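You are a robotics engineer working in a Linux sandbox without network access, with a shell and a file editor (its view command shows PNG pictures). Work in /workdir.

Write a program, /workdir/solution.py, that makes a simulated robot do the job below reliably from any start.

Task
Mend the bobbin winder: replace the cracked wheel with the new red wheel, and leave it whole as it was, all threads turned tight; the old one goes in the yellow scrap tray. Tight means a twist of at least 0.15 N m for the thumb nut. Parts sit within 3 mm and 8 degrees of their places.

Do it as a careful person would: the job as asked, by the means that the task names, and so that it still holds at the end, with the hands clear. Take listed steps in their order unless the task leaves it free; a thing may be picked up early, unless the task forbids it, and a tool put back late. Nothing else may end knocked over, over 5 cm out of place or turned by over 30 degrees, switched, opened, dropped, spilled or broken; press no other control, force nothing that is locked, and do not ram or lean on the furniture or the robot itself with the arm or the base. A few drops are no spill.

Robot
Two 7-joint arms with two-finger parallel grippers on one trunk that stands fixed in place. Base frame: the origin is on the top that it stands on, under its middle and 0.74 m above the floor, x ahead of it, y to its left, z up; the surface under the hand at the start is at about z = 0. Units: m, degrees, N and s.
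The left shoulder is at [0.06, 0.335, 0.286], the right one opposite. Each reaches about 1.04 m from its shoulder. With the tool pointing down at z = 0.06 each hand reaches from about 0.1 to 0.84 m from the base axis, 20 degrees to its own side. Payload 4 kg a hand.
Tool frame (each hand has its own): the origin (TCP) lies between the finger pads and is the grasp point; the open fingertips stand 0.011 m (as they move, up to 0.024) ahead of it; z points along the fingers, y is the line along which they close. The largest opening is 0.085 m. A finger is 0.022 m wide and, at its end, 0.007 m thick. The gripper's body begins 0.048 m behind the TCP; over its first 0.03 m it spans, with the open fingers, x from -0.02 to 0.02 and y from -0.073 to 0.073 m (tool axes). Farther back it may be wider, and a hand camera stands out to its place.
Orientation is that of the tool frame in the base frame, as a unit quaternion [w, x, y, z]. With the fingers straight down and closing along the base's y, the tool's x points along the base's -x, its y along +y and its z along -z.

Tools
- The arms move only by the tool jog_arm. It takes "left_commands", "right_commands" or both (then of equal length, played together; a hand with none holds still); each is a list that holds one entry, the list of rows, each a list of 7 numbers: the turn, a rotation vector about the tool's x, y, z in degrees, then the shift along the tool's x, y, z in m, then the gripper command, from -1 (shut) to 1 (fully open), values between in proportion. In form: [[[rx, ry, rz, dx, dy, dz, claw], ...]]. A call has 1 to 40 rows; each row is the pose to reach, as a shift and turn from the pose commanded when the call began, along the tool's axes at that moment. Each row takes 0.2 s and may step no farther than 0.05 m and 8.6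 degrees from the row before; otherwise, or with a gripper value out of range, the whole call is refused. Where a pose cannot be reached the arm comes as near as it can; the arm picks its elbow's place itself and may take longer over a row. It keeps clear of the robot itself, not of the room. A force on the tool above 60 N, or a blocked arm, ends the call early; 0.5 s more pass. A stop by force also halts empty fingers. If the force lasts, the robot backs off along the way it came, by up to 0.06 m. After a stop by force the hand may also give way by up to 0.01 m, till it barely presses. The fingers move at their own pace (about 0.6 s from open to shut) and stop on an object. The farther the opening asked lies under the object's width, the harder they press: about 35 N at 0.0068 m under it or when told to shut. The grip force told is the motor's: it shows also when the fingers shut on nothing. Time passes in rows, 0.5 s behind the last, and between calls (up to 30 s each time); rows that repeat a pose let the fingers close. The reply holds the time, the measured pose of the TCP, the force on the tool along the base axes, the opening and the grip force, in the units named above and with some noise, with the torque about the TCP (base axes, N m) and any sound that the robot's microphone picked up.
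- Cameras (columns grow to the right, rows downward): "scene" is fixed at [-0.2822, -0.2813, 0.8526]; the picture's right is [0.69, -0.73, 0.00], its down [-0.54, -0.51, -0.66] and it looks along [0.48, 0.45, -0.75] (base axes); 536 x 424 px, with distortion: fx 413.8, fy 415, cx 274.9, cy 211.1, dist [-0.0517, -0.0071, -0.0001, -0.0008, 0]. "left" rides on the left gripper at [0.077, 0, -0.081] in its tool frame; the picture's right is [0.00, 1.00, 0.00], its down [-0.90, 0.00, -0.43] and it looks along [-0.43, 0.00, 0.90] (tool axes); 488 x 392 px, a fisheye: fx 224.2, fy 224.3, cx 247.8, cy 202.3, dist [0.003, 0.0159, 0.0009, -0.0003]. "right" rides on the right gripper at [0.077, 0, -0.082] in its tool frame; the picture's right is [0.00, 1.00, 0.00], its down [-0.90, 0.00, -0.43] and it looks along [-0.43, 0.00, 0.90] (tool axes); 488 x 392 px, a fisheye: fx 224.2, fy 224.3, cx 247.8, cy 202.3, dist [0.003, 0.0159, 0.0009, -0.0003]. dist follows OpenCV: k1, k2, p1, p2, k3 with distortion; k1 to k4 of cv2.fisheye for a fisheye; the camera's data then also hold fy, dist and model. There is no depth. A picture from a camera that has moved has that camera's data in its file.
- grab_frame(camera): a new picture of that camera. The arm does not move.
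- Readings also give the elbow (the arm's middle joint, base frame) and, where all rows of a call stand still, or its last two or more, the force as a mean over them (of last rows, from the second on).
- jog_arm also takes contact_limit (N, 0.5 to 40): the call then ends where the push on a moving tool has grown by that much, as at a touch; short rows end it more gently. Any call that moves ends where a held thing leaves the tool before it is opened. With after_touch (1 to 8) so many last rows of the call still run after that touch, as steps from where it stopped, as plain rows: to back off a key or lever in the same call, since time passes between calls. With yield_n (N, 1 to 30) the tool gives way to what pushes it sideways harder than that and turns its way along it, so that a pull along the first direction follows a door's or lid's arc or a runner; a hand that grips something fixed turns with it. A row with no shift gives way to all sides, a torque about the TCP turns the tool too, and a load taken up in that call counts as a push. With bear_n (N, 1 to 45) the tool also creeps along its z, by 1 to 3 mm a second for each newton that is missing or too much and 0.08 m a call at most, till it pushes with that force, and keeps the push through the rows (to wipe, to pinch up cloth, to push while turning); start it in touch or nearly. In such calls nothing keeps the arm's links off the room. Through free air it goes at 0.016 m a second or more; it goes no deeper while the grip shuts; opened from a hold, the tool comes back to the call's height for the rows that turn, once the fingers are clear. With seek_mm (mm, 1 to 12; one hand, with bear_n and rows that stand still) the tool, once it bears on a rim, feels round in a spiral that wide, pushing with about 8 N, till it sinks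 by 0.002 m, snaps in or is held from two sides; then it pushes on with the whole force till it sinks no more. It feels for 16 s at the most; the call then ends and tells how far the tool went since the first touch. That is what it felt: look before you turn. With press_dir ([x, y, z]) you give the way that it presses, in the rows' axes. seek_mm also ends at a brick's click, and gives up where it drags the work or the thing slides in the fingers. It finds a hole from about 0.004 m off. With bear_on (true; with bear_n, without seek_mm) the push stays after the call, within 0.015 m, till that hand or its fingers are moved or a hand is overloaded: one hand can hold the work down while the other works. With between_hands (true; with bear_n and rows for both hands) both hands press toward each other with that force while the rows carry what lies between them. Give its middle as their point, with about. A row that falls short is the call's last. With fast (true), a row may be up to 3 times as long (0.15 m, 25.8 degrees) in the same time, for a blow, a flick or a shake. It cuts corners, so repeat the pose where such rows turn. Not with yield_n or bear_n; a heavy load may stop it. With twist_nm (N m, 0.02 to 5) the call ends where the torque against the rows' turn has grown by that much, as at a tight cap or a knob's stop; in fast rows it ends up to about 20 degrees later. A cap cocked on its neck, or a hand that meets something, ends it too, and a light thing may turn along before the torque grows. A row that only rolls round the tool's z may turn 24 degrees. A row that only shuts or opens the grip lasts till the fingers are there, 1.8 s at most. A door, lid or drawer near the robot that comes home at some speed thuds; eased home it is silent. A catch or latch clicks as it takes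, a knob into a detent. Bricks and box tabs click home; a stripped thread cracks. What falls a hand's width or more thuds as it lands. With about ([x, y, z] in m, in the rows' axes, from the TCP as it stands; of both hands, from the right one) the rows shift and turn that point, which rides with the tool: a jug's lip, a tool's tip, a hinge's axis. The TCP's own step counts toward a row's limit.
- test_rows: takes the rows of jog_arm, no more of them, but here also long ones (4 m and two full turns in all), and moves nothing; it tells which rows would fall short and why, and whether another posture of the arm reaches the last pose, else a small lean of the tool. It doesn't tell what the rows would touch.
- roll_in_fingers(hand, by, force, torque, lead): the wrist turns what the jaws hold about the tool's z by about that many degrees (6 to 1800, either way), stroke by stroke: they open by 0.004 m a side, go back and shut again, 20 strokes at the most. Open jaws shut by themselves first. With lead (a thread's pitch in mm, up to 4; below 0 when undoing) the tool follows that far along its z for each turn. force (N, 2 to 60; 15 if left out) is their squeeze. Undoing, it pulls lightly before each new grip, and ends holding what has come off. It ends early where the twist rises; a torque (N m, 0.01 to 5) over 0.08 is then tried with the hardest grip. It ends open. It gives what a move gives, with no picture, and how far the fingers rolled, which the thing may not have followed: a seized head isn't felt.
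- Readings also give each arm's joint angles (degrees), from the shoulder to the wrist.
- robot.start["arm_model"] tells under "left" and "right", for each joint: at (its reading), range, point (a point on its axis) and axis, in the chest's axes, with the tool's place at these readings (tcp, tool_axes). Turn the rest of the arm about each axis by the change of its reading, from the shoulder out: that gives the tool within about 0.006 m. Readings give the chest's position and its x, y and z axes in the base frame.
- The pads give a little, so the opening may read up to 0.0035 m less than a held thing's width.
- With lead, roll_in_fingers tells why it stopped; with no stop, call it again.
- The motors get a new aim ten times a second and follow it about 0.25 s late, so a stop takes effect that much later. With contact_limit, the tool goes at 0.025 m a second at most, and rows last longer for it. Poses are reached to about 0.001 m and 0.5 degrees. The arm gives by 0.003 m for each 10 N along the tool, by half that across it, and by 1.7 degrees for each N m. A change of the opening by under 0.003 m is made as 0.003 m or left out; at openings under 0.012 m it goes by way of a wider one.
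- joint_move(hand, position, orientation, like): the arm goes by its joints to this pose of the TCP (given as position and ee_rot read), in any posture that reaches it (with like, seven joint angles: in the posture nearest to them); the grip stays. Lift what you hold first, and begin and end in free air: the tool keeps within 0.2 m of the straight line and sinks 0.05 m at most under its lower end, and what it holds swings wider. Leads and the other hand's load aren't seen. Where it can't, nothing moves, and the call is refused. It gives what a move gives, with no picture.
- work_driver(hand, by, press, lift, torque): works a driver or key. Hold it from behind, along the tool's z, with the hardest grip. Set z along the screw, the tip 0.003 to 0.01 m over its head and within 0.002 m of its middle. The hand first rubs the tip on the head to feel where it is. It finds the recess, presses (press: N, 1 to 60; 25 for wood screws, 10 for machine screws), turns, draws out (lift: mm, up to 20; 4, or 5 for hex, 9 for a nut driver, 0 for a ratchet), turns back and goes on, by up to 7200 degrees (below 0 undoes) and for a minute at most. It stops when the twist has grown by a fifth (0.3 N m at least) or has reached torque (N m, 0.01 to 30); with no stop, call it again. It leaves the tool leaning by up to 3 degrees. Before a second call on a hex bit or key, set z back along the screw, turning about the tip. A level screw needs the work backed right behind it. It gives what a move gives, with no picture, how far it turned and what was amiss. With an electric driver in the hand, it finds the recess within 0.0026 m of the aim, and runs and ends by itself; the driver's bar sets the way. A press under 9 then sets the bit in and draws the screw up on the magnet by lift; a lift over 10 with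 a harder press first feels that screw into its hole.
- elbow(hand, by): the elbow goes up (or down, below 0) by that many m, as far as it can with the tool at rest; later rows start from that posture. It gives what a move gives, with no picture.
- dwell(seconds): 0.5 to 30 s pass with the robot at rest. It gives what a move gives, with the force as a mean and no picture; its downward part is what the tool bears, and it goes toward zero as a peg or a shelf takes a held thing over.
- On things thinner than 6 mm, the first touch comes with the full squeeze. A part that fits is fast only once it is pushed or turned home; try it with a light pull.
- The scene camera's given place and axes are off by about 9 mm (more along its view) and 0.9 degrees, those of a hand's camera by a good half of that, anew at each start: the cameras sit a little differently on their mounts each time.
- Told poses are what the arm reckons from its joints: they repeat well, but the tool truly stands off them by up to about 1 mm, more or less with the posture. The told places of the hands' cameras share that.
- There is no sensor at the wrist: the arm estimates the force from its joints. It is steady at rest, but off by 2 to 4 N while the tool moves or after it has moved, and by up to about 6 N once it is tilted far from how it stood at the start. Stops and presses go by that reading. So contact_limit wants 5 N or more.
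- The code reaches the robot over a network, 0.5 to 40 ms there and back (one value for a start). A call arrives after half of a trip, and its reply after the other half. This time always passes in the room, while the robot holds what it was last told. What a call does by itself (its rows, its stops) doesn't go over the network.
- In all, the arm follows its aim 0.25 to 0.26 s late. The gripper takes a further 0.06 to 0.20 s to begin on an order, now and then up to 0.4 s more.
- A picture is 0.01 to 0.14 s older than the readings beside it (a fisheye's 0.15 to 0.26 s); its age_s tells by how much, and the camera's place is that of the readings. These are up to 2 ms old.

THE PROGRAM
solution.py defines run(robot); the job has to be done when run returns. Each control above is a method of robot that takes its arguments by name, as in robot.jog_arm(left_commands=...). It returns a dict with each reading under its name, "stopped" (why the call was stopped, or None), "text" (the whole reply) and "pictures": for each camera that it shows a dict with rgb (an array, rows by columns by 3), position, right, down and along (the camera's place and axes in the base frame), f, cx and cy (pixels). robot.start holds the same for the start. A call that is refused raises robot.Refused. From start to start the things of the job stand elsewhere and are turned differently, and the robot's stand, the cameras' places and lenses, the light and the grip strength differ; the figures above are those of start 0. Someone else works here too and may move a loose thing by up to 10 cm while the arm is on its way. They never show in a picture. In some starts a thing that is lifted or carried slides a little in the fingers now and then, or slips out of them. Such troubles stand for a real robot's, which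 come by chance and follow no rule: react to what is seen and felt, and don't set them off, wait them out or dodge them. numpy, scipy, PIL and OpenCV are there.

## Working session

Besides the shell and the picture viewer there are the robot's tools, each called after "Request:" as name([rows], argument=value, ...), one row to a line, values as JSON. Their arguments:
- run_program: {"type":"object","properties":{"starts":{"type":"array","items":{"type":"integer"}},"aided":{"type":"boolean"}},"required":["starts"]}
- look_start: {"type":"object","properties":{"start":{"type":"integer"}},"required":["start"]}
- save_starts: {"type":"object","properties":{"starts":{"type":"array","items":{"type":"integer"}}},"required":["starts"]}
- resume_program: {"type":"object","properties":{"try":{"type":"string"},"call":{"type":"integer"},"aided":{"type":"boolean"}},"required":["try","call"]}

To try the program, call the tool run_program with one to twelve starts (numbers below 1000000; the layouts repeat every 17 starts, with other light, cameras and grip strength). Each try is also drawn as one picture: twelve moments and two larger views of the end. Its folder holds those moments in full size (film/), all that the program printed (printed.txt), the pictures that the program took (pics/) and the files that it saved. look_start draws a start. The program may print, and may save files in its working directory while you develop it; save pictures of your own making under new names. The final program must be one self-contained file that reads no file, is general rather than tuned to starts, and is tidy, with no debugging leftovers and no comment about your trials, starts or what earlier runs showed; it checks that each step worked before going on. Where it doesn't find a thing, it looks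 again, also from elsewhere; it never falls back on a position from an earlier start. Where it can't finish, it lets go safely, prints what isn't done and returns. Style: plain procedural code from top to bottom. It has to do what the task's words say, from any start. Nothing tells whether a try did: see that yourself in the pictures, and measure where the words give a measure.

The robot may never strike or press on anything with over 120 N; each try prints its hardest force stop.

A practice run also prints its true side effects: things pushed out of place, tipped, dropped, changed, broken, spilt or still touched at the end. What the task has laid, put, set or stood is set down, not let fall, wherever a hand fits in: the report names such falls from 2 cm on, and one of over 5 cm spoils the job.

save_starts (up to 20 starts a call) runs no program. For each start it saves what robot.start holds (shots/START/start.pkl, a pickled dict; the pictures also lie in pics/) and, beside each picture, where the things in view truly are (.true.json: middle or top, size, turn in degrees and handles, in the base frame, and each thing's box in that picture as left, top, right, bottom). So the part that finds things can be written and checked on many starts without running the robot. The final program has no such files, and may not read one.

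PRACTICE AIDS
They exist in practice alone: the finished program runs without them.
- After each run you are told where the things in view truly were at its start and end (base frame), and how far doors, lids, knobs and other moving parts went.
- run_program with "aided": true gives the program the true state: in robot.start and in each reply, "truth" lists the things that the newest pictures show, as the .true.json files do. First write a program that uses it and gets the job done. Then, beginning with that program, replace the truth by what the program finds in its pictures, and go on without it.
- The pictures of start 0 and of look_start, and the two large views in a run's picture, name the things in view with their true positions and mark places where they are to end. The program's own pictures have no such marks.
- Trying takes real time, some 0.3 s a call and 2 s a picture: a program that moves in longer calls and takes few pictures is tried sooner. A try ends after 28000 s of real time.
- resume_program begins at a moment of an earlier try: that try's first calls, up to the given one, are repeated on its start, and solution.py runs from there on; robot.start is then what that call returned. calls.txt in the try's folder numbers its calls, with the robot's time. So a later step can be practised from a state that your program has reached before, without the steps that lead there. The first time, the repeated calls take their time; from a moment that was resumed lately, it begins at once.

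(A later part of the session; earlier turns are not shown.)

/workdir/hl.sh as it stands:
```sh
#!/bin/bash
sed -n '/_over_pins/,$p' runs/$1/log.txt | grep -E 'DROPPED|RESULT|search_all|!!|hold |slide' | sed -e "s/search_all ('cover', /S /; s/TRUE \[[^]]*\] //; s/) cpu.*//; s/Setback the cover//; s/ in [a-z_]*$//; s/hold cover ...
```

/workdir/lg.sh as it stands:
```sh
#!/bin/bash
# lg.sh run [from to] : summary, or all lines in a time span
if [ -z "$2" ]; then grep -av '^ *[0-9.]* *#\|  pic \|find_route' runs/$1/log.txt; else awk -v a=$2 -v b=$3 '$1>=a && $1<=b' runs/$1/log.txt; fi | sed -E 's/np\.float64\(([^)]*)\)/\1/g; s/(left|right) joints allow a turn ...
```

```bash
cd /workdir && awk '{t=$1+0} t>=1030' runs/039_start3/log.txt | cut -c1-220 | head -150
```

```text
1030.3   #669 r jog 5  [0.2505, 0.0382, 0.1598, 30.3, -0.1] w 0.085 0.1 F [0.0, -0.1, 0.6] el [0.13, -0.17, 0.67]  right joints allow a turn about the tool's z of: [190.0, -270.0]
1030.3 approach right [0.2502, 0.0381, 0.16, 30.0, 0.0] 
1030.3   pic 670 right
1030.3 search_table ('cover', 0, [0.2821, 0.157, 0.0, -92.6], 0.51, 'TRUE [0.282, 0.159] z[0.0, 0.009] yaw -92.0 tilt 0 d=[0.1, -2.0]') cpu 1.4
1030.3 search_heaps ('cover', [0.2699, 0.1592, 0.0, -100.5], -0.07, ', 0.009] yaw -92.0 tilt 0 d=[-12.1, 0.2]') 
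1030.3 search_all ('cover', 0, [0.2821, 0.157, 0.0, -92.6], 0.51, 'TRUE [0.282, 0.159] z[0.0, 0.009] yaw -92.0 tilt 0 d=[0.1, -2.0]') cpu 2.1
1035.2   #672 r jog 10  [0.2821, 0.1577, 0.0882, 87.2, -0.2] w 0.0605 0.2 F [-1.0, 0.3, -0.5] el [0.21, -0.08, 0.59]  right joints allow a turn about the tool's z of: [240.0, -200.0]
1035.2 approach right [0.2821, 0.157, 0.0249, 87.4, 0.0] 
1036.3   #673 r jog 3  [0.2823, 0.157, 0.0495, 87.1, -0.1] w 0.0605 0.0 F [-0.6, -0.3, 1.6] el [0.21, -0.06, 0.57]  right joints allow a turn about the tool's z of: [240.0, -200.0]
1038.3   #674 r jog 7 {'contact_limit': 8} [0.2824, 0.1572, 0.0251, 87.6, 0.2] w 0.0605 0.1 F [-0.6, 0.6, 0.9] el [0.22, -0.05, 0.56]  right joints allow a turn about the tool's z of: [240.0, -200.0]
1039.9   #675 r jog 1  [0.2825, 0.1569, 0.0251, 87.6, 0.2] w 0.0441 25.1 F [0.1, -0.1, 1.0] el [0.22, -0.05, 0.56]  right joints allow a turn about the tool's z of: [240.0, -200.0]
1039.9 hold cover [ 0.1 -0.  25.1] pitch 0.0 -> 0   w 0.0441
1041.2   #676 r jog 4  [0.2825, 0.1568, 0.0601, 87.6, 0.1] w 0.0441 26.0 F [-0.1, 0.1, -0.6] el [0.21, -0.07, 0.58]  right joints allow a turn about the tool's z of: [240.0, -200.0]
1041.2 find_route [[0.233, 0.16, 0.105, 88.1, 0.0], [0.175, 0.163, 0.105, 89.1, 0.0]] 
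1042.9   #678 r jog 5  [0.2331, 0.1596, 0.1056, 88.1, 0.2] w 0.0441 25.8 F [-0.2, -1.2, -0.3] el [0.18, -0.09, 0.61]  right joints allow a turn about the tool's z of: [230.0, -200.0]
1044.2   #679 r jog 4  [0.1755, 0.1623, 0.1042, 89.1, 0.2] w 0.0441 25.4 F [0.1, -0.3, -0.5] el [0.15, -0.08, 0.61]  right joints allow a turn about the tool's z of: [220.0, -210.0]
1044.2 approach right [0.1751, 0.1628, 0.0948, -270.9, 0.0] 
1045.1   #680 r jog 2  [0.1746, 0.1624, 0.0949, 89.1, -0.0] w 0.0441 25.6 F [-0.4, -0.6, -1.1] el [0.15, -0.07, 0.61]  right joints allow a turn about the tool's z of: [220.0, -210.0]
1046.2   #681 r jog 1  [0.1746, 0.1625, 0.095, 89.1, -0.0] w 0.0706 0.1 F [-0.3, -0.6, -0.2] el [0.15, -0.07, 0.61]  right joints allow a turn about the tool's z of: [220.0, -210.0]
1047.3   #682 r jog 3  [0.1746, 0.1624, 0.0949, 89.1, -0.0] w 0.0706 0.0 F [-0.3, -0.8, -0.1] el [0.15, -0.07, 0.61]  right joints allow a turn about the tool's z of: [220.0, -210.0]
1048.7   #683 r jog 4  [0.1749, 0.1631, 0.1405, 89.1, -0.0] w 0.0706 0.1 F [-0.5, -0.1, -0.5] el [0.14, -0.1, 0.62]  right joints allow a turn about the tool's z of: [220.0, -210.0]
1048.7 DROPPED [0.1745, 0.1625, 0.026, 269.1]
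1048.7 ===== take_off ('cover',) real 1343
1051.0   #685 r jog 6  [0.2947, 0.1224, 0.1602, 120.3, 0.1] w 0.085 0.1 F [-1.0, 0.5, 1.1] el [0.22, -0.14, 0.63]  right joints allow a turn about the tool's z of: [280.0, -160.0]
1051.0 approach right [0.2945, 0.1225, 0.16, 120.0, 0.0] 
1051.0   pic 686 right
1053.1   #688 r jog 7  [0.1742, 0.1427, 0.1602, 75.0, 0.0] w 0.085 0.0 F [-0.3, 0.0, 1.0] el [0.13, -0.12, 0.64]  right joints allow a turn about the tool's z of: [200.0, -230.0]
1055.0   #689 r jog 7  [0.0541, 0.1626, 0.1591, 30.0, 0.1] w 0.085 0.1 F [-0.7, -0.5, -0.8] el [0.05, -0.1, 0.64]  right joints allow a turn about the tool's z of: [140.0, -290.0]
1055.0 approach right [0.0545, 0.1625, 0.16, 30.0, 0.0] 
1055.0   pic 690 right
1057.5   #692 r jog 9  [0.1347, 0.1028, 0.1598, 89.8, 0.0] w 0.085 0.1 F [-1.3, 0.1, 0.1] el [0.12, -0.15, 0.66]  right joints allow a turn about the tool's z of: [220.0, -220.0]
1059.9   #693 r jog 9  [0.2145, 0.0423, 0.16, 150.2, 0.0] w 0.085 0.1 F [-1.3, 0.3, -0.7] el [0.18, -0.2, 0.67]  right joints allow a turn about the tool's z of: [300.0, -160.0]
1061.2   #694 r elb 0 {'by': 0.3} [0.2143, 0.0424, 0.1599, 150.1, 0.1] w 0.085 0.1 F [-1.2, 0.5, 0.4] el [0.14, -0.19, 0.67]  right hand out of reach, approached as far as the arm can: row 1
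1061.2 approach right [0.2145, 0.0425, 0.16, 150.0, 0.0] 
1061.2   pic 695 right
1061.2 search_table ('cover', 0, [0.1232, 0.1616, 0.0, -88.1], 0.28, 'TRUE [0.124, 0.163] z[0.0, 0.021] yaw -88.0 tilt 166 d=[-0.8, -1.4]') cpu 1.8
1061.2 search_heaps ('cover', [0.1235, 0.1608, 0.0042, -88.0], 0.47, '0.021] yaw -88.0 tilt 166 d=[-0.5, -2.2]') 
1061.2 search_all ('cover', 0, [0.1235, 0.1608, 0.0042, -88.0], 0.47, 'TRUE [0.124, 0.163] z[0.0, 0.021] yaw -88.0 tilt 166 d=[-0.5, -2.2]') cpu 2.7
1061.2 approach right None 
1061.2 approach right None 
1065.9   #697 r jog 8  [0.2939, 0.0498, 0.265, 100.4, -0.1] w 0.085 0.1 F [-1.1, -0.5, 0.9] el [0.13, -0.2, 0.68]  right joints allow a turn about the tool's z of: [270.0, -190.0]
1068.0   #698 r jog 8  [0.3731, 0.0572, 0.3698, 51.3, 0.0] w 0.085 0.0 F [-0.1, -0.1, -0.3] el [0.16, -0.17, 0.66]  right joints allow a turn about the tool's z of: [210.0, -180.0]
1068.0 find_route [[0.353, 0.412, 0.205, -52.1, -14.2], [0.124, 0.157, 0.095, -88.0, -16.0]] 
1070.8   #700 l jog 9  [0.3343, 0.4975, 0.3024, -3.8, -7.0] w 0.0644 0.2 F [1.2, -1.0, 0.9] el [0.11, 0.35, 0.7]  left joints allow a turn about the tool's z of: [140.0, -210.0]
1072.9   #701 l jog 8  [0.3532, 0.4119, 0.2047, -52.0, -14.4] w 0.0644 0.1 F [1.3, -0.7, 0.5] el [0.15, 0.34, 0.7]  left joints allow a turn about the tool's z of: [130.0, -280.0]
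1075.8   #702 l jog 12  [0.1234, 0.1565, 0.0945, -88.1, -16.1] w 0.0644 0.0 F [1.8, -2.1, 0.3] el [0.16, 0.2, 0.68]  left joints allow a turn about the tool's z of: [230.0, -250.0]
1077.4   #703 l elb 0 {'by': 0.3} [0.1236, 0.1566, 0.0947, -88.0, -15.9] w 0.0644 0.0 F [1.7, -1.2, 0.4] el [0.1, 0.19, 0.68]  left hand out of reach, approached as far as the arm can: row 1
1077.4 approach left [0.1236, 0.1568, 0.0307, 272.0, -16.0] 
1078.5   #704 l jog 3  [0.1241, 0.1567, 0.0555, -88.0, -16.1] w 0.0644 0.1 F [1.6, -1.9, 1.1] el [0.12, 0.14, 0.66]  left joints allow a turn about the tool's z of: [220.0, -220.0]
1081.0   #705 l jog 8 {'contact_limit': 8} [0.1231, 0.156, 0.0334, -88.2, -16.0] w 0.064 0.1 F [-1.1, -3.0, 2.6] el [0.12, 0.11, 0.64] STOP stopped in row 8 (left hand): the force on the tool changed by as much as was as
1082.3   #706 l jog 1  [0.1241, 0.1568, 0.0337, -87.6, -15.8] w 0.0082 25.4 F [0.8, -1.6, 5.3] el [0.12, 0.12, 0.64]  left joints allow a turn about the tool's z of: [210.0, -190.0]
1082.3 hold cover [  4.2 -22.   29.5] pitch -16.0 -> -16 askew edgewise w 0.0082
1084.8   #707 l jog 10 {'contact_limit': 16} [0.1248, 0.1578, 0.0591, -87.1, -15.7] w 0.0082 26.0 F [0.3, -1.4, -1.0] el [0.12, 0.15, 0.66]  left joints allow a turn about the tool's z of: [230.0, -230.0]
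1086.1   #708 l jog 4  [0.125, 0.1581, 0.0916, -87.1, -15.7] w 0.0082 25.8 F [1.4, -1.4, -1.1] el [0.11, 0.19, 0.68]  left joints allow a turn about the tool's z of: [230.0, -250.0]
1086.1 find_route [[0.124, 0.157, 0.167, -83.6, -15.9], [0.167, 0.16, 0.173, -75.8, -15.8], [0.285, 0.133, 0.09, -75.2, -16.0]] 
1086.1   test: left hand would fall short: row 3, 4 (row 3: the arm would meet the other arm; short by 0.059 m and 0.0 degrees; another posture of the arm reaches the last pose)
1086.1 find_route [[0.117, 0.153, 0.156, -87.4, -15.9], [0.155, 0.153, 0.157, -87.4, -16.0], [0.193, 0.136, 0.161, -80.3, -15.8], [0.285, 0.133, 0.09, -75.2, -16.0]] 
1086.1   test: left hand would fall short: row 4, 5 (row 4: the arm would meet the other arm; short by 0.046 m and 2.0 degrees; another posture of the arm reaches the last pose)
1086.1 find_route [[0.124, 0.157, 0.149, -90.5, -15.8], [0.195, 0.134, 0.166, -76.0, -15.8], [0.285, 0.103, 0.09, -75.2, -16.0]] 
1088.4   #712 l jog 4  [0.1252, 0.1583, 0.1488, 269.7, -15.7] w 0.0082 26.2 F [1.0, -0.7, -1.5] el [0.09, 0.26, 0.7]  left joints allow a turn about the tool's z of: [230.0, -260.0]
1089.9   #713 l jog 5  [0.1964, 0.1338, 0.1661, -76.3, -15.7] w 0.0082 25.8 F [-0.2, -0.2, 0.0] el [0.11, 0.24, 0.69]  left joints allow a turn about the tool's z of: [230.0, -240.0]
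1091.8   #714 l jog 7  [0.2851, 0.1041, 0.0895, -75.3, -16.0] w 0.0082 25.5 F [0.8, -1.5, -0.9] el [0.19, 0.16, 0.65]  left joints allow a turn about the tool's z of: [50.0, -280.0]
1091.8 approach left [0.2847, 0.1035, 0.0295, -75.2, -16.0] 
1098.2   #715 l jog 35 {'contact_limit': 6} [0.2849, 0.1041, 0.0341, -75.3, -16.0] w 0.0082 26.2 F [1.6, -2.5, 0.9] el [0.22, 0.12, 0.62] STOP stopped in row 29 (left hand): the force on the tool changed by as much as wa
1099.4   #716 l jog 1  [0.2849, 0.1041, 0.0341, -75.3, -16.0] w 0.0215 0.0 F [1.6, -2.5, 0.5] el [0.22, 0.12, 0.62]  left joints allow a turn about the tool's z of: [20.0, -270.0]
1105.9   #717 l jog 14 {'contact_limit': 8} [0.2985, 0.1069, 0.0517, -75.0, -16.0] w 0.0215 0.1 F [1.1, -1.4, -0.6] el [0.03, -0.08, 0.35]  left hand out of reach, approached as far as the arm can: row 11 (row 11: the ar
1108.5   #718 l jog 5  [0.2982, 0.1066, 0.1024, -75.0, -16.0] w 0.0215 0.1 F [0.9, -1.6, -0.5] el [0.07, -0.09, 0.24]  left joints allow a turn about the tool's z of: [0.0, -280.0]
1108.5 find_route [[0.345, 0.33, 0.238, 25.4, -14.8], [0.315, 0.585, 0.4, 45.0, 0.0]] 
1108.5   test: left hand would fall short: row 1, 2, 3, 4, 5, 6 (row 1: the arm would meet the other arm; short by 0.089 m and 33.0 degrees; another posture of the arm reaches the last 
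1108.5 find_route [[0.336, 0.313, 0.19, -47.0, -11.1], [0.315, 0.585, 0.4, 45.0, 0.0]] 
1108.5   test: left hand would fall short: row 1, 2, 3, 4, 5, 6 (row 1: the arm would meet the other arm; short by 0.114 m and 14.0 degrees; another posture of the arm reaches the last 
1108.5   test: left hand would fall short: row 1, 2 (row 1: the arm would meet the robot's body; short by 0.049 m and 0.0 degrees; another posture of the arm reaches the last pose)
1108.5   test: left hand would fall short: row 1, 2 (row 1: the arm would meet the robot's body; short by 0.049 m and 0.0 degrees; another posture of the arm reaches the last pose)
1108.5 find_route [[0.307, 0.368, 0.211, 24.3, -11.7], [0.315, 0.585, 0.4, 45.0, 0.0]] 
1108.5   test: left hand would fall short: row 1, 2, 3, 4, 5, 6 (row 1: the arm would meet the other arm; short by 0.094 m and 33.0 degrees; another posture of the arm reaches the last 
1108.5 find_route [[0.34, 0.287, 0.245, -27.7, -16.0], [0.315, 0.585, 0.4, 45.0, 0.0]] 
1108.5   test: left hand would fall short: row 1, 2, 3, 4, 5 (row 1: the arm would meet the other arm; short by 0.117 m and 24.0 degrees; another posture of the arm reaches the last pos
1108.5   test: left hand would fall short: row 1, 2 (row 1: the arm would meet the robot's body; short by 0.14 m and 12.0 degrees; another posture of the arm reaches the last pose)
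1108.5   test: left hand would fall short: row 1, 2 (row 1: the arm would meet the robot's body; short by 0.14 m and 12.0 degrees; another posture of the arm reaches the last pose)
1108.5 find_route [[0.333, 0.486, 0.382, 24.6, -7.0], [0.315, 0.585, 0.4, 45.0, 0.0]] 
1108.5   test: left hand would fall short: row 1, 2, 3, 4, 5 (row 1: the arm would meet the other arm; short by 0.158 m and 33.0 degrees; another posture of the arm reaches the last pos
1108.5 find_route [[0.309, 0.42, 0.283, 26.7, -14.8], [0.315, 0.585, 0.4, 45.0, 0.0]] 
1108.5   test: left hand would fall short: row 1, 2, 3, 4, 5, 6 (row 1: the arm would meet the other arm; short by 0.121 m and 33.0 degrees; another posture of the arm reaches the last 
1108.5   test: left hand would fall short: row 1, 2, 3 (row 1: the arm would meet the other arm; short by 0.163 m and 12.0 degrees; another posture of the arm reaches the last pose)
1108.5   test: left hand would fall short: row 1, 2, 3 (row 1: the arm would meet the other arm; short by 0.163 m and 12.0 degrees; another posture of the arm reaches the last pose)
1108.5 find_route [[0.32, 0.391, 0.211, -49.8, -13.8], [0.315, 0.585, 0.4, 45.0, 0.0]] 
1108.5   test: left hand would fall short: row 1, 2, 3, 4, 5, 6 (row 1: the arm would meet the other arm; short by 0.152 m and 12.0 degrees; another posture of the arm reaches the last 
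1108.5 find_route [[0.308, 0.377, 0.296, -5.0, -13.5], [0.315, 0.585, 0.4, 45.0, 0.0]] 
1108.5   test: left hand would fall short: row 1, 2, 3, 4, 5 (row 1: the arm would meet the other arm; short by 0.167 m and 35.0 degrees; another posture of the arm reaches the last pos
1108.5   test: left hand would fall short: row 1, 2, 3, 4, 5 (row 1: the arm would meet the other arm; short by 0.083 m and 41.0 degrees; another posture of the arm reaches the last pos
1108.5   test: left hand would fall short: row 1, 2, 3, 4, 5 (row 1: the arm would meet the other arm; short by 0.083 m and 41.0 degrees; another posture of the arm reaches the last pos
1108.5 find_route [[0.311, 0.468, 0.304, 16.8, -12.0], [0.315, 0.585, 0.4, 45.0, 0.0]] 
1108.5   test: left hand would fall short: row 1, 2, 3, 4, 5 (row 1: the arm would meet the other arm; short by 0.138 m and 31.0 degrees; another posture of the arm reaches the last pos
1108.5 find_route [[0.308, 0.38, 0.231, -16.1, -11.0], [0.315, 0.585, 0.4, 45.0, 0.0]] 
1108.5   test: left hand would fall short: row 1, 2, 3, 4, 5 (row 1: the arm would meet the other arm; short by 0.151 m and 29.0 degrees; another posture of the arm reaches the last pos
1108.5   test: left hand would fall short: row 1, 2, 3, 4 (row 1: the arm would meet the other arm; short by 0.146 m and 43.0 degrees; another posture of the arm reaches the last pose)
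1108.5   test: left hand would fall short: row 1, 2, 3, 4 (row 1: the arm would meet the other arm; short by 0.146 m and 43.0 degrees; another posture of the arm reaches the last pose)
1108.5 find_route [[0.315, 0.295, 0.185, -38.4, -14.4], [0.315, 0.585, 0.4, 45.0, 0.0]] 
1108.5   test: left hand would fall short: row 1, 2, 3, 4, 5 (row 1: the arm would meet the other arm; short by 0.103 m and 18.0 degrees; another posture of the arm reaches the last pos
1108.5 find_route [[0.308, 0.396, 0.248, -16.8, -12.0], [0.315, 0.585, 0.4, 45.0, 0.0]] 
1108.5   test: left hand would fall short: row 1, 2, 3, 4, 5 (row 1: the arm would meet the other arm; short by 0.162 m and 29.0 degrees; another posture of the arm reaches the last pos
1108.5 !! Setback there is no clear way back for the left hand in hunt
1113.4   #741 l elb 0 {'by': 0.3} [0.2981, 0.1066, 0.1023, -75.0, -16.0] w 0.0215 0.1 F [0.9, -1.5, -0.4] el [0.07, -0.09, 0.24]  left hand out of reach, approached as far as the arm can: row 1
1114.2   #742 l jog 2  [0.2981, 0.1066, 0.1023, -75.0, -16.0] w 0.0215 0.1 F [1.0, -1.4, -0.5] el [0.07, -0.09, 0.24]  left hand out of reach, approached as far as the arm can: row 1 (row 1: the arm would meet the other 
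1114.2 find_route [[0.309, 0.427, 0.31, -10.6, -16.0], [0.315, 0.585, 0.4, 45.0, 0.0]] 
1114.2   test: left hand would fall short: row 1, 2, 3, 4, 5 (row 1: the arm would meet the other arm; short by 0.191 m and 32.0 degrees; another posture of the arm reaches the last pos
1114.2 find_route [[0.322, 0.434, 0.271, -5.5, -14.4], [0.315, 0.585, 0.4, 45.0, 0.0]] 
1114.2   test: left hand would fall short: row 1, 2, 3, 4, 5 (row 1: the arm would meet the other arm; short by 0.184 m and 35.0 degrees; another posture of the arm reaches the last pos
1114.2   test: left hand would fall short: row 1, 2 (row 1: the arm would meet the robot's body; short by 0.049 m and 0.0 degrees; another posture of the arm reaches the last pose)
1114.2   test: left hand would fall short: row 1, 2 (row 1: the arm would meet the robot's body; short by 0.049 m and 0.0 degrees; another posture of the arm reaches the last pose)
1114.2 find_route [[0.313, 0.522, 0.333, 42.6, -12.0], [0.315, 0.585, 0.4, 45.0, 0.0]] 
1114.2   test: left hand would fall short: row 1, 2, 3, 4, 5 (row 1: the arm would meet the other arm; short by 0.158 m and 39.0 degrees; another posture of the arm reaches the last pos
1114.2 find_route [[0.312, 0.44, 0.254, -0.3, -16.0], [0.315, 0.585, 0.4, 45.0, 0.0]] 
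1114.2   test: left hand would fall short: row 1, 2, 3, 4, 5 (row 1: the arm would meet the other arm; short by 0.183 m and 37.0 degrees; another posture of the arm reaches the last pos
1114.2   test: left hand would fall short: row 1, 2 (row 1: the arm would meet the robot's body; short by 0.14 m and 12.0 degrees; another posture of the arm reaches the last pose)
1114.2   test: left hand would fall short: row 1, 2 (row 1: the arm would meet the robot's body; short by 0.14 m and 12.0 degrees; another posture of the arm reaches the last pose)
1114.2 find_route [[0.312, 0.432, 0.285, 28.7, -9.5], [0.315, 0.585, 0.4, 45.0, 0.0]] 
1114.2   test: left hand would fall short: row 1, 2, 3, 4, 5 (row 1: the arm would meet the other arm; short by 0.124 m and 35.0 degrees; another posture of the arm reaches the last pos
1114.2 find_route [[0.313, 0.537, 0.358, 33.7, -7.5], [0.315, 0.585, 0.4, 45.0, 0.0]] 
1114.2   test: left hand would fall short: row 1, 2, 3, 4, 5 (row 1: the arm would meet the other arm; short by 0.167 m and 36.0 degrees; another posture of the arm reaches the last pos
1114.2   test: left hand would fall short: row 1, 2, 3 (row 1: the arm would meet the other arm; short by 0.164 m and 12.0 degrees; another posture of the arm reaches the last pose)
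1114.2   test: left hand would fall short: row 1, 2, 3 (row 1: the arm would meet the other arm; short by 0.164 m and 12.0 degrees; another posture of the arm reaches the last pose)
1114.2 find_route [[0.306, 0.316, 0.193, -19.6, -13.6], [0.315, 0.585, 0.4, 45.0, 0.0]] 
1114.2   test: left hand would fall short: row 1, 2, 3, 4, 5 (row 1: the arm would meet the other arm; short by 0.114 m and 28.0 degrees; another posture of the arm reaches the last pos
1114.2 find_route [[0.316, 0.36, 0.221, -10.9, -12.7], [0.315, 0.585, 0.4, 45.0, 0.0]] 
1114.2   test: left hand would fall short: row 1, 2, 3, 4, 5 (row 1: the arm would meet the other arm; short by 0.14 m and 32.0 degrees; another posture of the arm reaches the last pose
1114.2   test: left hand would fall short: row 1, 2, 3, 4, 5 (row 1: the arm would meet the other arm; short by 0.083 m and 41.0 degrees; another posture of the arm reaches the last pos
1114.2   test: left hand would fall short: row 1, 2, 3, 4, 5 (row 1: the arm would meet the other arm; short by 0.083 m and 41.0 degrees; another posture of the arm reaches the last pos
1114.2 find_route [[0.307, 0.349, 0.181, -13.1, -16.0], [0.315, 0.585, 0.4, 45.0, 0.0]] 
1114.2   test: left hand would fall short: row 1, 2, 3, 4, 5 (row 1: the arm would meet the other arm; short by 0.128 m and 31.0 degrees; another posture of the arm reaches the last pos
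1114.2 find_route [[0.309, 0.402, 0.292, -10.2, -13.8], [0.315, 0.585, 0.4, 45.0, 0.0]] 
1114.2   test: left hand would fall short: row 1, 2, 3, 4, 5 (row 1: the arm would meet the other arm; short by 0.176 m and 32.0 degrees; another posture of the arm reaches the last pos
1114.2   test: left hand would fall short: row 1, 2, 3, 4 (row 1: the arm would meet the other arm; short by 0.146 m and 43.0 degrees; another posture of the arm reaches the last pose)
1114.2   test: left hand would fall short: row 1, 2, 3, 4 (row 1: the arm would meet the other arm; short by 0.146 m and 43.0 degrees; another posture of the arm reaches the last pose)
1114.2 find_route [[0.309, 0.427, 0.322, 27.0, -11.6], [0.315, 0.585, 0.4, 45.0, 0.0]] 
1114.2   test: left hand would fall short: row 1, 2, 3, 4, 5 (row 1: the arm would meet the other arm; short by 0.13 m and 35.0 degrees; another posture of the arm reaches the last pose
1114.2 find_route [[0.316, 0.368, 0.224, -12.4, -15.8], [0.315, 0.585, 0.4, 45.0, 0.0]] 
1114.2   test: left hand would fall short: row 1, 2, 3, 4, 5 (row 1: the arm would meet the other arm; short by 0.144 m and 31.0 degrees; another posture of the arm reaches the last pos
1114.2 !! Setback there is no clear way back for the left hand in hunt
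1119.1   #765 l elb 0 {'by': 0.3} [0.2981, 0.1066, 0.1023, -75.0, -16.0] w 0.0215 0.1 F [1.0, -1.5, -0.5] el [0.07, -0.09, 0.24]  left hand out of reach, approached as far as the arm can: row 1
1119.8   #766 l jog 2  [0.2982, 0.1067, 0.1023, -75.0, -16.0] w 0.0215 0.1 F [0.9, -1.5, -0.5] el [0.07, -0.09, 0.24]  left hand out of reach, approached as far as the arm can: row 1 (row 1: the arm would meet the other 
1119.8 find_route [[0.316, 0.403, 0.268, -29.0, -16.0], [0.315, 0.585, 0.4, 45.0, 0.0]] 
1119.8   test: left hand would fall short: row 1, 2, 3, 4, 5 (row 1: the arm would meet the other arm; short by 0.17 m and 23.0 degrees; another posture of the arm reaches the last pose
1119.8 find_route [[0.341, 0.354, 0.281, -5.6, -11.5], [0.315, 0.585, 0.4, 45.0, 0.0]] 
1119.8   test: left hand would fall short: row 1, 2, 3, 4, 5 (row 1: the arm would meet the other arm; short by 0.154 m and 35.0 degrees; another posture of the arm reaches the last pos
1119.8   test: left hand would fall short: row 1, 2 (row 1: the arm would meet the robot's body; short by 0.049 m and 0.0 degrees; another posture of the arm reaches the last pose)
1119.8   test: left hand would fall short: row 1, 2 (row 1: the arm would meet the robot's body; short by 0.049 m and 0.0 degrees; another posture of the arm reaches the last pose)
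1119.8 find_route [[0.348, 0.392, 0.3, -35.6, -8.7], [0.315, 0.585, 0.4, 45.0, 0.0]] 
1119.8   test: left hand would fall short: row 1, 2, 3, 4, 5 (row 1: the arm would meet the other arm; short by 0.175 m and 20.0 degrees; another posture of the arm reaches the last pos
1119.8 find_route [[0.303, 0.454, 0.344, 2.1, -12.0], [0.315, 0.585, 0.4, 45.0, 0.0]] 
```

```bash
cd /workdir && for s in 2 4 13 14; do echo "== $s"; ./hl.sh 039_start$s; done | cut -c1-130
```

```text
== 2
 346.9 H [ 0.2 -0.  24.5] p0   w 0.0445
 356.2 DROPPED [0.2321, -0.2438, 0.026, -45.9]
 364.7 S 0, [0.2673, -0.2083, 0.0063, -46.0], 0.41, 'z[0.0, 0.022] yaw -46.0 tilt 17 d=[0.3, 0.7]'
 375.4 !!  was not between the fingers
 384.8 S 0, [0.2806, -0.1971, 0.0, -43.1], 0.38, 'z[0.0, 0.009] yaw -43.0 tilt 0 d=[-1.4, -1.1]'
 391.7 best_slide [-0.022  0.012] 
 404.1 slide_clear True 
 414.6 S 0, [0.2584, -0.1827, 0.0007, -44.4], 0.47, 'z[0.0, 0.009] yaw -44.0 tilt 0 d=[0.4, 0.3]'
 421.6 best_slide [-0.089  0.088] 
 439.9 slide_clear True 
 455.0 S 0, [0.168, -0.0972, 0.0, -44.9], 0.46, 'z[0.0, 0.009] yaw -44.0 tilt 0 d=[-1.0, -0.2]'
 508.0 !!  was not between the fingers
 520.7 S 0, [0.1807, -0.0867, 0.0011, -55.9], 0.46, 'z[0.0, 0.009] yaw -55.0 tilt 0 d=[-0.3, 0.3]'
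 529.2 best_slide [-0.042  0.062] 
 545.2 slide_clear True 
 558.6 S 0, [0.1378, -0.0246, 0.001, -55.7], 0.47, 'z[0.0, 0.009] yaw -55.0 tilt 0 d=[-0.2, 0.4]'
 568.1 best_slide [ 0.008 -0.024] 
 580.7 slide_clear True 
 595.6 S 0, [0.1452, -0.0486, 0.0013, -55.8], 0.47, 'z[0.0, 0.009] yaw -55.0 tilt 0 d=[-0.8, 0.4]'
 604.6 best_slide [-0.019  0.016] 
 616.9 slide_clear True 
 641.2 S 0, [0.1269, -0.0335, 0.0015, -55.9], 0.45, 'z[0.0, 0.009] yaw -55.0 tilt 0 d=[-0.1, 0.5]'
 648.9 best_slide [ 0.014 -0.021] 
 678.9 S 0, [0.1364, -0.0484, 0.0, -55.8], 0.47, 'z[0.0, 0.009] yaw -55.0 tilt 0 d=[-0.6, 0.6]'
 686.3 best_slide [-0.056  0.083] 
 703.2 S 0, [0.136, -0.0483, 0.0003, -55.9], 0.46, 'z[0.0, 0.009] yaw -55.0 tilt 0 d=[-1.0, 0.7]'
 712.1 best_slide [-0.042  0.062] 
 725.8 S 0, [0.1359, -0.0482, 0.0005, -55.8], 0.46, 'z[0.0, 0.009] yaw -55.0 tilt 0 d=[-1.1, 0.8]'
 741.9 H [-71.9  -0.   60.7] p-24 askew  w 0.0439
 810.8 S 0, [-0.1296, -0.1028, 0.0, -31.2], 0.46, 'z[0.0, 0.009] yaw -31.0 tilt 0 d=[-0.6, 0.2]'
 828.3 !!  was not between the fingers
 855.1 S 0, [-0.1339, -0.0747, 0.0, -29.0], 0.46, 'z[0.0, 0.009] yaw -28.0 tilt 0 d=[-0.9, 1.3]'
 875.2 H [42. -0. 25.] p0   w 0.0439
 902.4 RESULT 5 z[0.0, 0.023] yaw -91.0 tilt 4 d=[119.7, -282.3]
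 908.9 H [41.6 -0.  24.9] p0   w 0.0439
 920.3 DROPPED [0.2355, -0.2325, 0.026, -45.2]
 927.8 S 0, [0.2741, -0.1984, 0.0, -42.6], 0.48, 'z[0.0, 0.009] yaw -42.0 tilt 0 d=[-0.9, -0.4]'
 935.5 best_slide [-0.018  0.017] 
 960.8 S 0, [0.2583, -0.1826, 0.0, -42.5], 0.47, 'z[0.0, 0.009] yaw -42.0 tilt 0 d=[0.3, 0.4]'
 968.0 best_slide [-0.018  0.017] 
 995.6 S 0, [0.2395, -0.1663, 0.0, -42.6], 0.47, 'z[0.0, 0.009] yaw -42.0 tilt 0 d=[0.5, -0.3]'
1002.8 best_slide [-0.074  0.068] 
1031.5 S 0, [0.1649, -0.0971, 0.0, -43.4], 0.46, 'z[0.0, 0.009] yaw -43.0 tilt 0 d=[-1.1, 0.9]'
1040.9 H [83.5 -0.  19.5] p-8 askew  w 0.0439
1069.7 S 0, [0.1255, 0.0308, 0.0, -104.7], 0.43, 'z[0.0, 0.009] yaw -104.0 tilt 0 d=[-0.5, 0.8]'
1078.1 H [42.1  0.  25.5] p0   w 0.0439
1086.8 RESULT 0 z[0.0, 0.009] yaw -105.0 tilt 0 d=[104.7, -283.3]
1092.7 H [42.7  0.  24.6] p0   w 0.0439
1107.3 DROPPED [0.2252, -0.25, 0.026, -47.3]
1113.0 S 0, [0.1823, -0.2982, 0.0014, -43.4], 0.48, 'z[0.0, 0.009] yaw -43.0 tilt 180 d=[-1.7, 1.8]'
1119.8 best_slide [-0.024 -0.007] 
1144.1 S 0, [0.1592, -0.3048, 0.0, -45.7], 0.49, 'z[0.0, 0.009] yaw -45.0 tilt 180 d=[-1.8, 1.2]'
1155.1 H [-42.4  -0.   25.3] p0   w 0.0439
1182.0 RESULT 0 z[0.0, 0.009] yaw -90.0 tilt 180 d=[285.7, -88.3]
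1188.1 H [-0.3  0.  25.2] p0   w 0.0439
1200.0 DROPPED [0.2296, -0.2633, 0.026, -47.0]
1206.3 S 0, [0.1856, -0.3198, 0.0, -42.8], 0.42, 'z[0.0, 0.009] yaw -43.0 tilt 0 d=[-1.4, 0.2]'
1217.1 H [-0.1  0.  24.6] p0   w 0.0439
1226.8 RESULT 0 z[0.0, 0.009] yaw -60.0 tilt 0 d=[43.7, 105.7]
== 4
 332.5 H [ 0.2  0.  24.6] p0   w 0.0439
 341.7 DROPPED [0.2348, -0.2483, 0.026, -42.9]
 349.0 S 0, [0.2666, -0.2168, 0.006, -47.9], 0.41, 'z[0.0, 0.026] yaw -48.0 tilt 18 d=[0.6, 0.2]'
 358.3 H [-67.5 -22.   34.7] p0 askew edgewise w 0.022
 369.1 !!  slipped out of the fingers
 385.4 S 0, [0.0432, -0.1008, 0.0, -120.9], 0.46, 'z[0.0, 0.009] yaw -121.0 tilt 0 d=[0.2, -0.8]'
 397.5 H [-41.8  -0.   24.9] p0 askew  w 0.0439
 424.5 S 0, [0.0808, -0.1188, 0.0, -119.5], 0.5, 'z[0.0, 0.009] yaw -120.0 tilt 0 d=[0.8, -1.8]'
 437.0 H [-0.2 -0.  25.1] p0   w 0.0439
 446.4 RESULT 1 z[0.0, 0.009] yaw -120.0 tilt 0 d=[163.1, -106.2]
 452.2 H [ 0.  -0.  25.3] p0   w 0.0439
 462.4 DROPPED [0.2339, -0.2467, 0.026, -45.5]
 468.5 S 0, [0.2724, -0.2067, 0.0126, -33.8], 0.52, 'z[0.012, 0.021] yaw -34.0 tilt 180 d=[0.4, -0.7]'
 479.1 H [ 0.6 -0.  24.8] p0 askew  w 0.0439
 511.6 S 0, [0.0659, -0.1484, 0.0, -119.8], 0.51, 'z[0.0, 0.009] yaw -120.0 tilt 180 d=[-0.1, -1.4]'
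 521.9 H [ 0.3  0.  25.1] p0   w 0.0439
 530.8 RESULT 0 z[0.0, 0.009] yaw -120.0 tilt 180 d=[163.1, -106.2]
 536.8 H [-0.3 -0.  25.2] p0   w 0.0439
 547.0 DROPPED [0.2273, -0.2535, 0.026, -42.5]
 554.1 S 0, [0.2016, -0.2833, 0.029, -37.7], 0.44, 'z[0.017, 0.044] yaw -38.0 tilt 7 d=[0.6, -1.3]'
 594.5 !!  was not between the fingers
 606.5 S 0, [0.187, -0.2995, 0.0197, -29.9], 0.27, 'z[0.0, 0.05] yaw -29.0 tilt 13 d=[-1.0, -0.5]'
 645.8 H [-0.6 -0.  26.8] p0 askew  w 0.0446
 679.6 S 0, [0.067, -0.1485, 0.0, -119.0], 0.51, 'z[0.0, 0.009] yaw -119.0 tilt 0 d=[1.0, -0.5]'
 692.2 !!  was not between the fingers
 706.6 S 0, [0.0226, -0.1988, 0.0, -114.8], 0.49, 'z[0.0, 0.009] yaw -115.0 tilt 0 d=[0.6, -0.8]'
 718.8 H [-0.6 -0.  24.9] p0   w 0.0439
 728.7 RESULT 2 z[0.0, 0.009] yaw -119.0 tilt 0 d=[165.1, -104.2]
 734.7 H [ 0.3 -0.  24.6] p0   w 0.0439
 745.1 DROPPED [0.2204, -0.2488, 0.026, -45.3]
 754.7 S 40, [0.1964, -0.271, 0.0053, -39.2], 0.39, 'z[0.0, 0.046] yaw -39.0 tilt 41 d=[1.4, -2.0]'
 793.6 H [ 62.2 -22.   45.6] p0 askew edgewise w 0.0158
 830.5 S 0, [0.026, -0.1828, 0.0, -40.5], 0.52, 'z[0.0, 0.009] yaw -41.0 tilt 0 d=[0.0, -1.8]'
 844.1 H [20.9 -0.  24.8] p0   w 0.0439
 855.9 RESULT 0 z[0.0, 0.009] yaw -120.0 tilt 0 d=[164.1, -105.2]
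== 13
 355.9 H [-0.6 -0.  25.5] p0   w 0.044
 365.0 DROPPED [0.2354, -0.2508, 0.026, -42.8]
 372.4 S 0, [0.2811, -0.2001, 0.0111, -44.3], 0.37, 'z[0.0, 0.025] yaw -46.0 tilt 176 d=[-1.9, -1.1]'
 385.2 H [ 0.2  0.  25.1] p0 askew  w 0.0443
 411.3 S 0, [0.2743, -0.1307, 0.0, -61.6], 0.43, 'z[0.0, 0.009] yaw -61.0 tilt 180 d=[-0.7, 0.3]'
 421.0 H [-0.7  0.  25.5] p0   w 0.044
 430.1 RESULT 0 z[0.0, 0.009] yaw -60.0 tilt 180 d=[-46.1, -118.3]
 436.4 H [ 0.4  0.  25.4] p0   w 0.044
 444.3 DROPPED [0.2363, -0.2305, 0.026, -47.6]
 451.6 S 0, [0.2733, -0.1904, 0.0, -53.0], 0.43, 'z[0.0, 0.009] yaw -53.0 tilt 180 d=[-0.7, 0.6]'
 461.6 H [62.9 -0.  24.9] p0 askew  w 0.0443
 484.4 S 0, [0.2747, -0.132, 0.0, -60.5], 0.43, 'z[0.0, 0.009] yaw -60.0 tilt 180 d=[-1.3, 0.0]'
 493.4 H [ 0.  -0.  24.7] p0   w 0.044
 502.8 RESULT 0 z[0.0, 0.009] yaw -60.0 tilt 180 d=[-46.1, -118.3]
 509.0 H [ 0.4  0.  24.7] p0   w 0.044
 518.5 DROPPED [0.2198, -0.2478, 0.026, -46.2]
 525.4 S 0, [0.1795, -0.2892, 0.0005, -45.0], 0.44, 'z[0.0, 0.009] yaw -45.0 tilt 0 d=[-0.5, 0.8]'
 533.8 best_slide [-0.022 -0.013] 
 546.2 slide_clear True 
 555.5 S 0, [0.158, -0.3016, 0.0, -46.7], 0.44, 'z[0.0, 0.009] yaw -46.0 tilt 0 d=[-1.0, 0.4]'
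 574.8 H [-37.2  -0.   24.7] p0 askew  w 0.044
 602.2 S 0, [0.2593, -0.1175, 0.0, -60.9], 0.42, 'z[0.0, 0.009] yaw -60.0 tilt 0 d=[-0.7, -0.5]'
 611.9 H [-0.4  0.  25.2] p0   w 0.044
 621.2 RESULT 0 z[0.0, 0.009] yaw -60.0 tilt 0 d=[-46.1, -119.3]
 627.2 H [ 0.3 -0.  24.7] p0   w 0.044
 635.3 DROPPED [0.2376, -0.2392, 0.026, -43.4]
 643.5 S 0, [0.2858, -0.1995, 0.0054, -55.1], 0.42, 'z[0.0, 0.021] yaw -55.0 tilt 171 d=[-0.2, 0.5]'
 654.0 H [62.8 -0.  25. ] p0 askew  w 0.0443
 675.3 S 0, [0.2746, -0.1314, 0.0, -61.2], 0.42, 'z[0.0, 0.009] yaw -61.0 tilt 180 d=[-1.4, 0.6]'
 685.4 H [-0.3 -0.  24.9] p0   w 0.044
 694.5 RESULT 0 z[0.0, 0.009] yaw -60.0 tilt 180 d=[-46.1, -118.3]
== 14
 335.1 H [ 0.5 -0.  25.1] p0   w 0.0439
 344.6 DROPPED [0.1902, 0.1487, 0.026, 272.3]
 350.6 S 0, [0.2555, 0.1482, 0.0, -92.6], 0.36, 'z[0.0, 0.009] yaw -93.0 tilt 0 d=[-0.5, 0.2]'
 361.5 H [-85.4   0.   27.2] p0 askew  w 0.0445
 383.6 S 0, [0.291, 0.1452, 0.0, -88.9], 0.4, 'z[0.0, 0.009] yaw -89.0 tilt 0 d=[0.0, 0.2]'
 393.1 H [-0.6  0.  24.4] p0   w 0.0439
 402.1 RESULT 0 z[0.0, 0.009] yaw -90.0 tilt 0 d=[-105.1, 14.3]
 407.9 H [-0.3 -0.  24.8] p0   w 0.0439
 416.6 DROPPED [0.1768, 0.1597, 0.026, 271.0]
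 422.3 S 0, [0.1119, 0.1635, 0.0113, -99.3], 0.37, 'z[0.0, 0.032] yaw -100.0 tilt 165 d=[0.9, 1.5]'
 433.4 !!  was not between the fingers
 442.9 S 0, [0.1189, 0.1675, 0.0, -88.4], 0.46, 'z[0.0, 0.009] yaw -89.0 tilt 180 d=[-1.1, 0.5]'
 451.3 best_slide [-0.024  0.006] 
 462.1 slide_clear True 
 471.2 S 0, [0.096, 0.1749, 0.0004, -88.1], 0.46, 'z[0.0, 0.009] yaw -88.0 tilt 180 d=[0.0, -0.1]'
 480.9 H [20.9  0.  25.1] p0 askew  w 0.0439
 507.0 S 0, [0.3051, 0.1608, 0.0, -104.7], 0.4, 'z[0.0, 0.009] yaw -105.0 tilt 180 d=[0.1, 0.8]'
 516.7 H [ 0.7 -0.  24.5] p0   w 0.0439
 525.6 RESULT 1 z[0.0, 0.009] yaw -105.0 tilt 180 d=[-120.1, 1.3]
 531.5 H [-0.3  0.  25. ] p0   w 0.0439
 540.5 DROPPED [0.191, 0.1542, 0.026, 271.5]
 547.1 S 0, [0.2468, 0.1486, 0.0047, -91.5], 0.32, 'z[0.0, 0.021] yaw -92.0 tilt 164 d=[0.8, 0.6]'
 571.8 !!  was not between the fingers
 579.3 S 0, [0.2782, 0.1481, 0.0, -98.9], 0.38, 'z[0.0, 0.009] yaw -99.0 tilt 180 d=[-0.8, 0.1]'
 590.0 H [ 0.2  0.  25.3] p0   w 0.0439
 599.6 RESULT 1 z[0.0, 0.009] yaw -90.0 tilt 180 d=[-105.1, 15.3]
 605.6 H [ 0.2  0.  24.8] p0   w 0.0439
 614.5 DROPPED [0.1691, 0.1505, 0.026, -90.6]
 625.6 S 0, [0.1274, 0.1533, 0.0053, -89.4], 0.38, 'z[0.0, 0.022] yaw -90.0 tilt 163 d=[-1.6, 0.3]'
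 643.1 !!  was not between the fingers
 654.4 S 0, [0.1005, 0.1541, 0.0, -90.7], 0.47, 'z[0.0, 0.009] yaw -91.0 tilt 180 d=[-0.5, 0.1]'
 666.5 H [ 0.5  0.  24.7] p0 askew  w 0.0439
 691.7 S 0, [0.3054, 0.16, 0.0, -104.4], 0.42, 'z[0.0, 0.009] yaw -105.0 tilt 180 d=[0.4, 1.0]'
 701.1 H [-0.1 -0.  25.3] p0   w 0.0439
 710.4 RESULT 1 z[0.0, 0.009] yaw -105.0 tilt 180 d=[-120.1, 0.3]
```

```bash
cd /workdir && cat rep.py dev.py stress.sh; wc -l fake.py; cat t33.py; ls runs | sed 's/_start.*//' | uniq -c | tail -12
```

```text
class Edit:
    def __init__(s,p): s.p='/workdir/src/'+p; s.s=open(s.p).read()
    def __call__(s,a,b):
        assert s.s.count(a)==1,(s.s.count(a),a); s.s=s.s.replace(a,b); open(s.p,'w').write(s.s)
    def between(s,a,b,new):
        i=s.s.index(a); j=s.s.index(b,i); s.s=s.s[:i]+new+s.s[j:]; open(s.p,'w').write(s.s)
import numpy as np, cv2, json, glob, time, sys
from cam import load
from mont import mont
def module(*parts):
    g={}
    exec(''.join(open('/workdir/src/'+p).read() for p in parts),g); return g
def draw(g,view,rgb,shape,place,scale=3,size=None,colour=(0,255,0)):
    P=g['placed'](np.array(place,float),shape.points); u,v=g['project'](view,P)
    im=cv2.resize(rgb[:,:,::-1],None,fx=scale,fy=scale,interpolation=cv2.INTER_CUBIC)
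    for a,b in zip(u,v): cv2.circle(im,(int((a+.5)*scale*16-8),int((b+.5)*scale*16-8)),14,colour,-1,cv2.LINE_AA,4)
    if size:
        cx,cy=int(u.mean()*scale),int(v.mean()*scale); w,h=size
        im=cv2.copyMakeBorder(im,h,h,w,w,0)[max(0,cy+h-h//2):cy+h+h//2,max(0,cx+w-w//2):cx+w+w//2]
    return im
#!/bin/bash
# stress.sh from to
cd /workdir
python3 fake.py $(for s in $(seq $1 $2); do for i in 0 1 2 4 5 6 7 11; do echo $i:$s; done; done) > v/sa.txt 2>&1 &
python3 fake.py $(for s in $(seq $1 $2); do for i in 3 8 9 10 12 13 14 15 16; do echo $i:$s; done; done) > v/sb.txt 2>&1; wait
cat v/sa.txt v/sb.txt | grep -c ' OK '; cat v/sa.txt v/sb.txt | grep ' FAIL \|Stopped\|Error' | cut -c1-150
121 fake.py
import dev, numpy as np, pickle, time, cv2, sys
from cam import load
from types import SimpleNamespace
g=dev.module('s1_head.py','s2_vision.py','s3_motion.py','s4_job.py')
D='runs/037_start2024/pics/'
def pic(n): return load(D+'%03d_left.png'%n)
mount,w=pickle.load(open('/tmp/m2024.pkl','rb'))
job=SimpleNamespace(places={'winder':w,'cracked wheel':g['seat_of'](w,'cracked wheel')},seated={'cracked wheel'})
for ns in ((198,201,204),(209,212,215),(219,223,227),(255,260,263)):
    views=[g['make_view'](pic(n),mount) for n in ns]; t=time.time()
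    print(g['search_propped'](job,views,w),time.time()-t)
      1 028
      6 029
      3 030
      4 031
     12 032
      4 033
      3 034
      4 035
      3 036
     12 037
      6 038
      6 039
```

```bash
cd /workdir && grep -a "^ *[0-9.]* {'" runs/039_start2/log.txt | cut -c1-400; W=170 ./lg.sh 039_start2 455 520 | grep -v 'pic ' | cut -c1-170 | sed 's/ J \[.*//' | head -60
```

```text
  35.7 {'winder': [0.2297, -0.2513, 0.0, -45.8], 'leaflet': [0.3006, -0.1862, 0.0, -45.3], 'tray': [0.3634, -0.374, 0.0, 30.8], 'red wheel': [0.0729, -0.1239, 0.0, 0.0]} reserved {'cover': [0.1847, -0.3563, 299.2411]}
 455.0   #239 l jog 6  [0.0888, -0.1359, 0.1604, -29.9, 0.1] w 0.0853 0.2 F [0.3, 0.0, 0.1] el [0.03, 0.12, 0.65]  J[290.0, -140.0]
 455.0 approach left [0.0891, -0.1352, 0.16, 330.0, 0.0] 
 455.0 search_table ('cover', 0, [0.1778, -0.1062, 0.0, 135.2], 0.04, 'TRUE [0.169, -0.097] z[0.0, 0.009] yaw -44.0 tilt 0 d=[8.8, -9.2]') cpu 1.4
 455.0 search_heaps ('cover', [0.168, -0.0972, 0.0, -44.9], 0.46, ', 0.009] yaw -44.0 tilt 0 d=[-1.0, -0.2]') cpu 29.5
 455.0 search_all ('cover', 0, [0.168, -0.0972, 0.0, -44.9], 0.46, 'TRUE [0.169, -0.097] z[0.0, 0.009] yaw -44.0 tilt 0 d=[-1.0, -0.2]') cpu 30.9
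 455.0 find_route [[0.13, -0.073, 0.089, -46.2, 0.0], [0.108, -0.038, 0.089, -44.9, 0.0]] 
 486.8   #242 l jog 5  [0.1303, -0.0727, 0.0889, -46.2, 0.3] w 0.0605 0.1 F [-0.1, -1.5, -0.7] el [0.07, 0.11, 0.65]  J[270.0, -160.0]
 487.9   #243 l jog 3  [0.1085, -0.0381, 0.0889, -45.1, 0.3] w 0.0605 0.1 F [-0.7, 0.3, -2.1] el [0.06, 0.13, 0.66]  J[280.0, -180.0]
 487.9 approach left [0.1083, -0.0377, 0.0249, -44.9, 0.0] 
 489.1   #244 l jog 3  [0.1078, -0.0369, 0.05, -44.6, 0.0] w 0.0605 0.1 F [-0.6, 0.2, -0.4] el [0.07, 0.1, 0.64]  J[280.0, -150.0]
 491.3   #245 l jog 7 {'contact_limit': 8} [0.1084, -0.0388, 0.0305, -45.2, -0.1] w 0.0605 0.4 F [0.4, -0.4, 1.1] el [0.07, 0.09, 0.63] STOP row 7 : touchJ[280.0, -140.0]
 492.4   #246 l jog 3 {'contact_limit': 8} [0.1074, -0.0376, 0.0308, -44.8, -0.1] w 0.0605 0.2 F [-0.5, 0.3, 1.7] el [0.07, 0.08, 0.63] STOP row 3 : touchJ[280.0, -140.0]
 493.6   #247 l jog 3 {'contact_limit': 8} [0.1124, -0.0407, 0.0346, -44.8, -0.1] w 0.0605 0.1 F [0.4, -0.7, 0.1] el [0.07, 0.09, 0.63]  J[280.0, -140.0]
 494.9   #248 l jog 4 {'contact_limit': 8} [0.1126, -0.0411, 0.031, -44.8, -0.0] w 0.0605 0.7 F [0.4, 0.4, 2.3] el [0.07, 0.08, 0.63] STOP row 4 : touchJ[280.0, -140.0]
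 496.2   #249 l jog 3 {'contact_limit': 8} [0.1118, -0.0414, 0.0308, -44.9, 0.0] w 0.0605 0.4 F [-0.5, 0.3, 1.1] el [0.07, 0.08, 0.63] STOP row 3 : touchJ[280.0, -140.0]
 497.7   #250 l jog 5 {'contact_limit': 8} [0.1048, -0.033, 0.0335, -44.9, 0.0] w 0.0605 0.0 F [0.0, -0.9, -0.6] el [0.07, 0.09, 0.63]  J[280.0, -140.0]
 499.1   #251 l jog 4 {'contact_limit': 8} [0.1043, -0.0348, 0.0307, -45.0, 0.1] w 0.0605 0.2 F [0.1, 0.8, 1.9] el [0.07, 0.09, 0.63] STOP row 4 : touchJ[280.0, -140.0]
 500.4   #252 l jog 3 {'contact_limit': 8} [0.104, -0.0349, 0.0307, -44.7, 0.1] w 0.0605 0.8 F [-1.1, 0.7, 1.6] el [0.07, 0.09, 0.63] STOP row 3 : touchJ[280.0, -140.0]
 501.6   #253 l jog 3 {'contact_limit': 8} [0.1097, -0.0361, 0.034, -44.7, -0.3] w 0.0605 0.1 F [-0.6, 0.2, -2.1] el [0.07, 0.09, 0.63]  J[280.0, -140.0]
 502.9   #254 l jog 4 {'contact_limit': 8} [0.1091, -0.0366, 0.0305, -44.8, -0.1] w 0.0605 0.7 F [-0.7, -0.3, -0.2] el [0.07, 0.08, 0.63] STOP row 4 : touchJ[280.0, -140.
 504.1   #255 l jog 3 {'contact_limit': 8} [0.1081, -0.0373, 0.0307, -45.0, 0.2] w 0.0605 0.8 F [-0.3, 0.6, 2.6] el [0.07, 0.09, 0.63] STOP row 3 : touchJ[280.0, -140.0]
 505.1   #256 l jog 2  [0.109, -0.0368, 0.0309, -45.0, -0.0] w 0.0605 0.4 F [-0.2, 0.1, -0.6] el [0.07, 0.09, 0.63]  J[280.0, -140.0]
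 506.2   #257 l jog 1  [0.1092, -0.0391, 0.0359, -45.1, 0.2] w 0.0 26.7 F [-1.2, 0.9, 10.6] el [0.07, 0.09, 0.63]  J[280.0, -140.0]
 508.0   #258 l jog 1  [0.1094, -0.0391, 0.0359, -45.1, 0.3] w 0.0595 0.1 F [-0.9, 0.7, -0.8] el [0.07, 0.09, 0.63]  J[280.0, -140.0]
 508.0 !! Setback the cover was not between the fingers in close_on
 510.2   #259 l jog 8  [0.1086, -0.0366, 0.1201, -45.0, -0.1] w 0.0595 0.2 F [-0.8, -0.7, -0.4] el [0.06, 0.16, 0.67]  J[280.0, -190.0]
 510.2 find_route [[0.146, -0.082, 0.149, -52.2, 0.0], [0.128, -0.057, 0.16, 0.0, 0.0]] 
 511.9   #261 l jog 4  [0.1462, -0.0823, 0.1487, -52.3, -0.1] w 0.0853 0.1 F [-1.1, -0.6, -1.4] el [0.08, 0.15, 0.66]  J[260.0, -190.0]
 514.0   #262 l jog 8  [0.1278, -0.0579, 0.1603, 0.0, -0.1] w 0.0853 0.1 F [-0.7, 0.6, -2.0] el [0.04, 0.17, 0.67]  J[320.0, -140.0]
 514.0 approach left [0.128, -0.0572, 0.16, 0.0, 0.0] 
 516.7   #265 l jog 9  [0.1482, -0.0572, 0.1598, -60.0, -0.1] w 0.0853 0.1 F [-1.7, -0.7, -0.9] el [0.08, 0.17, 0.67]  J[260.0, -200.0]
 519.0   #266 l jog 9  [0.1679, -0.057, 0.1599, 240.1, -0.1] w 0.0853 0.0 F [-1.1, 0.5, -1.4] el [0.12, 0.18, 0.67]  J[200.0, -260.0]
 519.0 approach left [0.168, -0.0572, 0.16, 240.0, 0.0] 
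```

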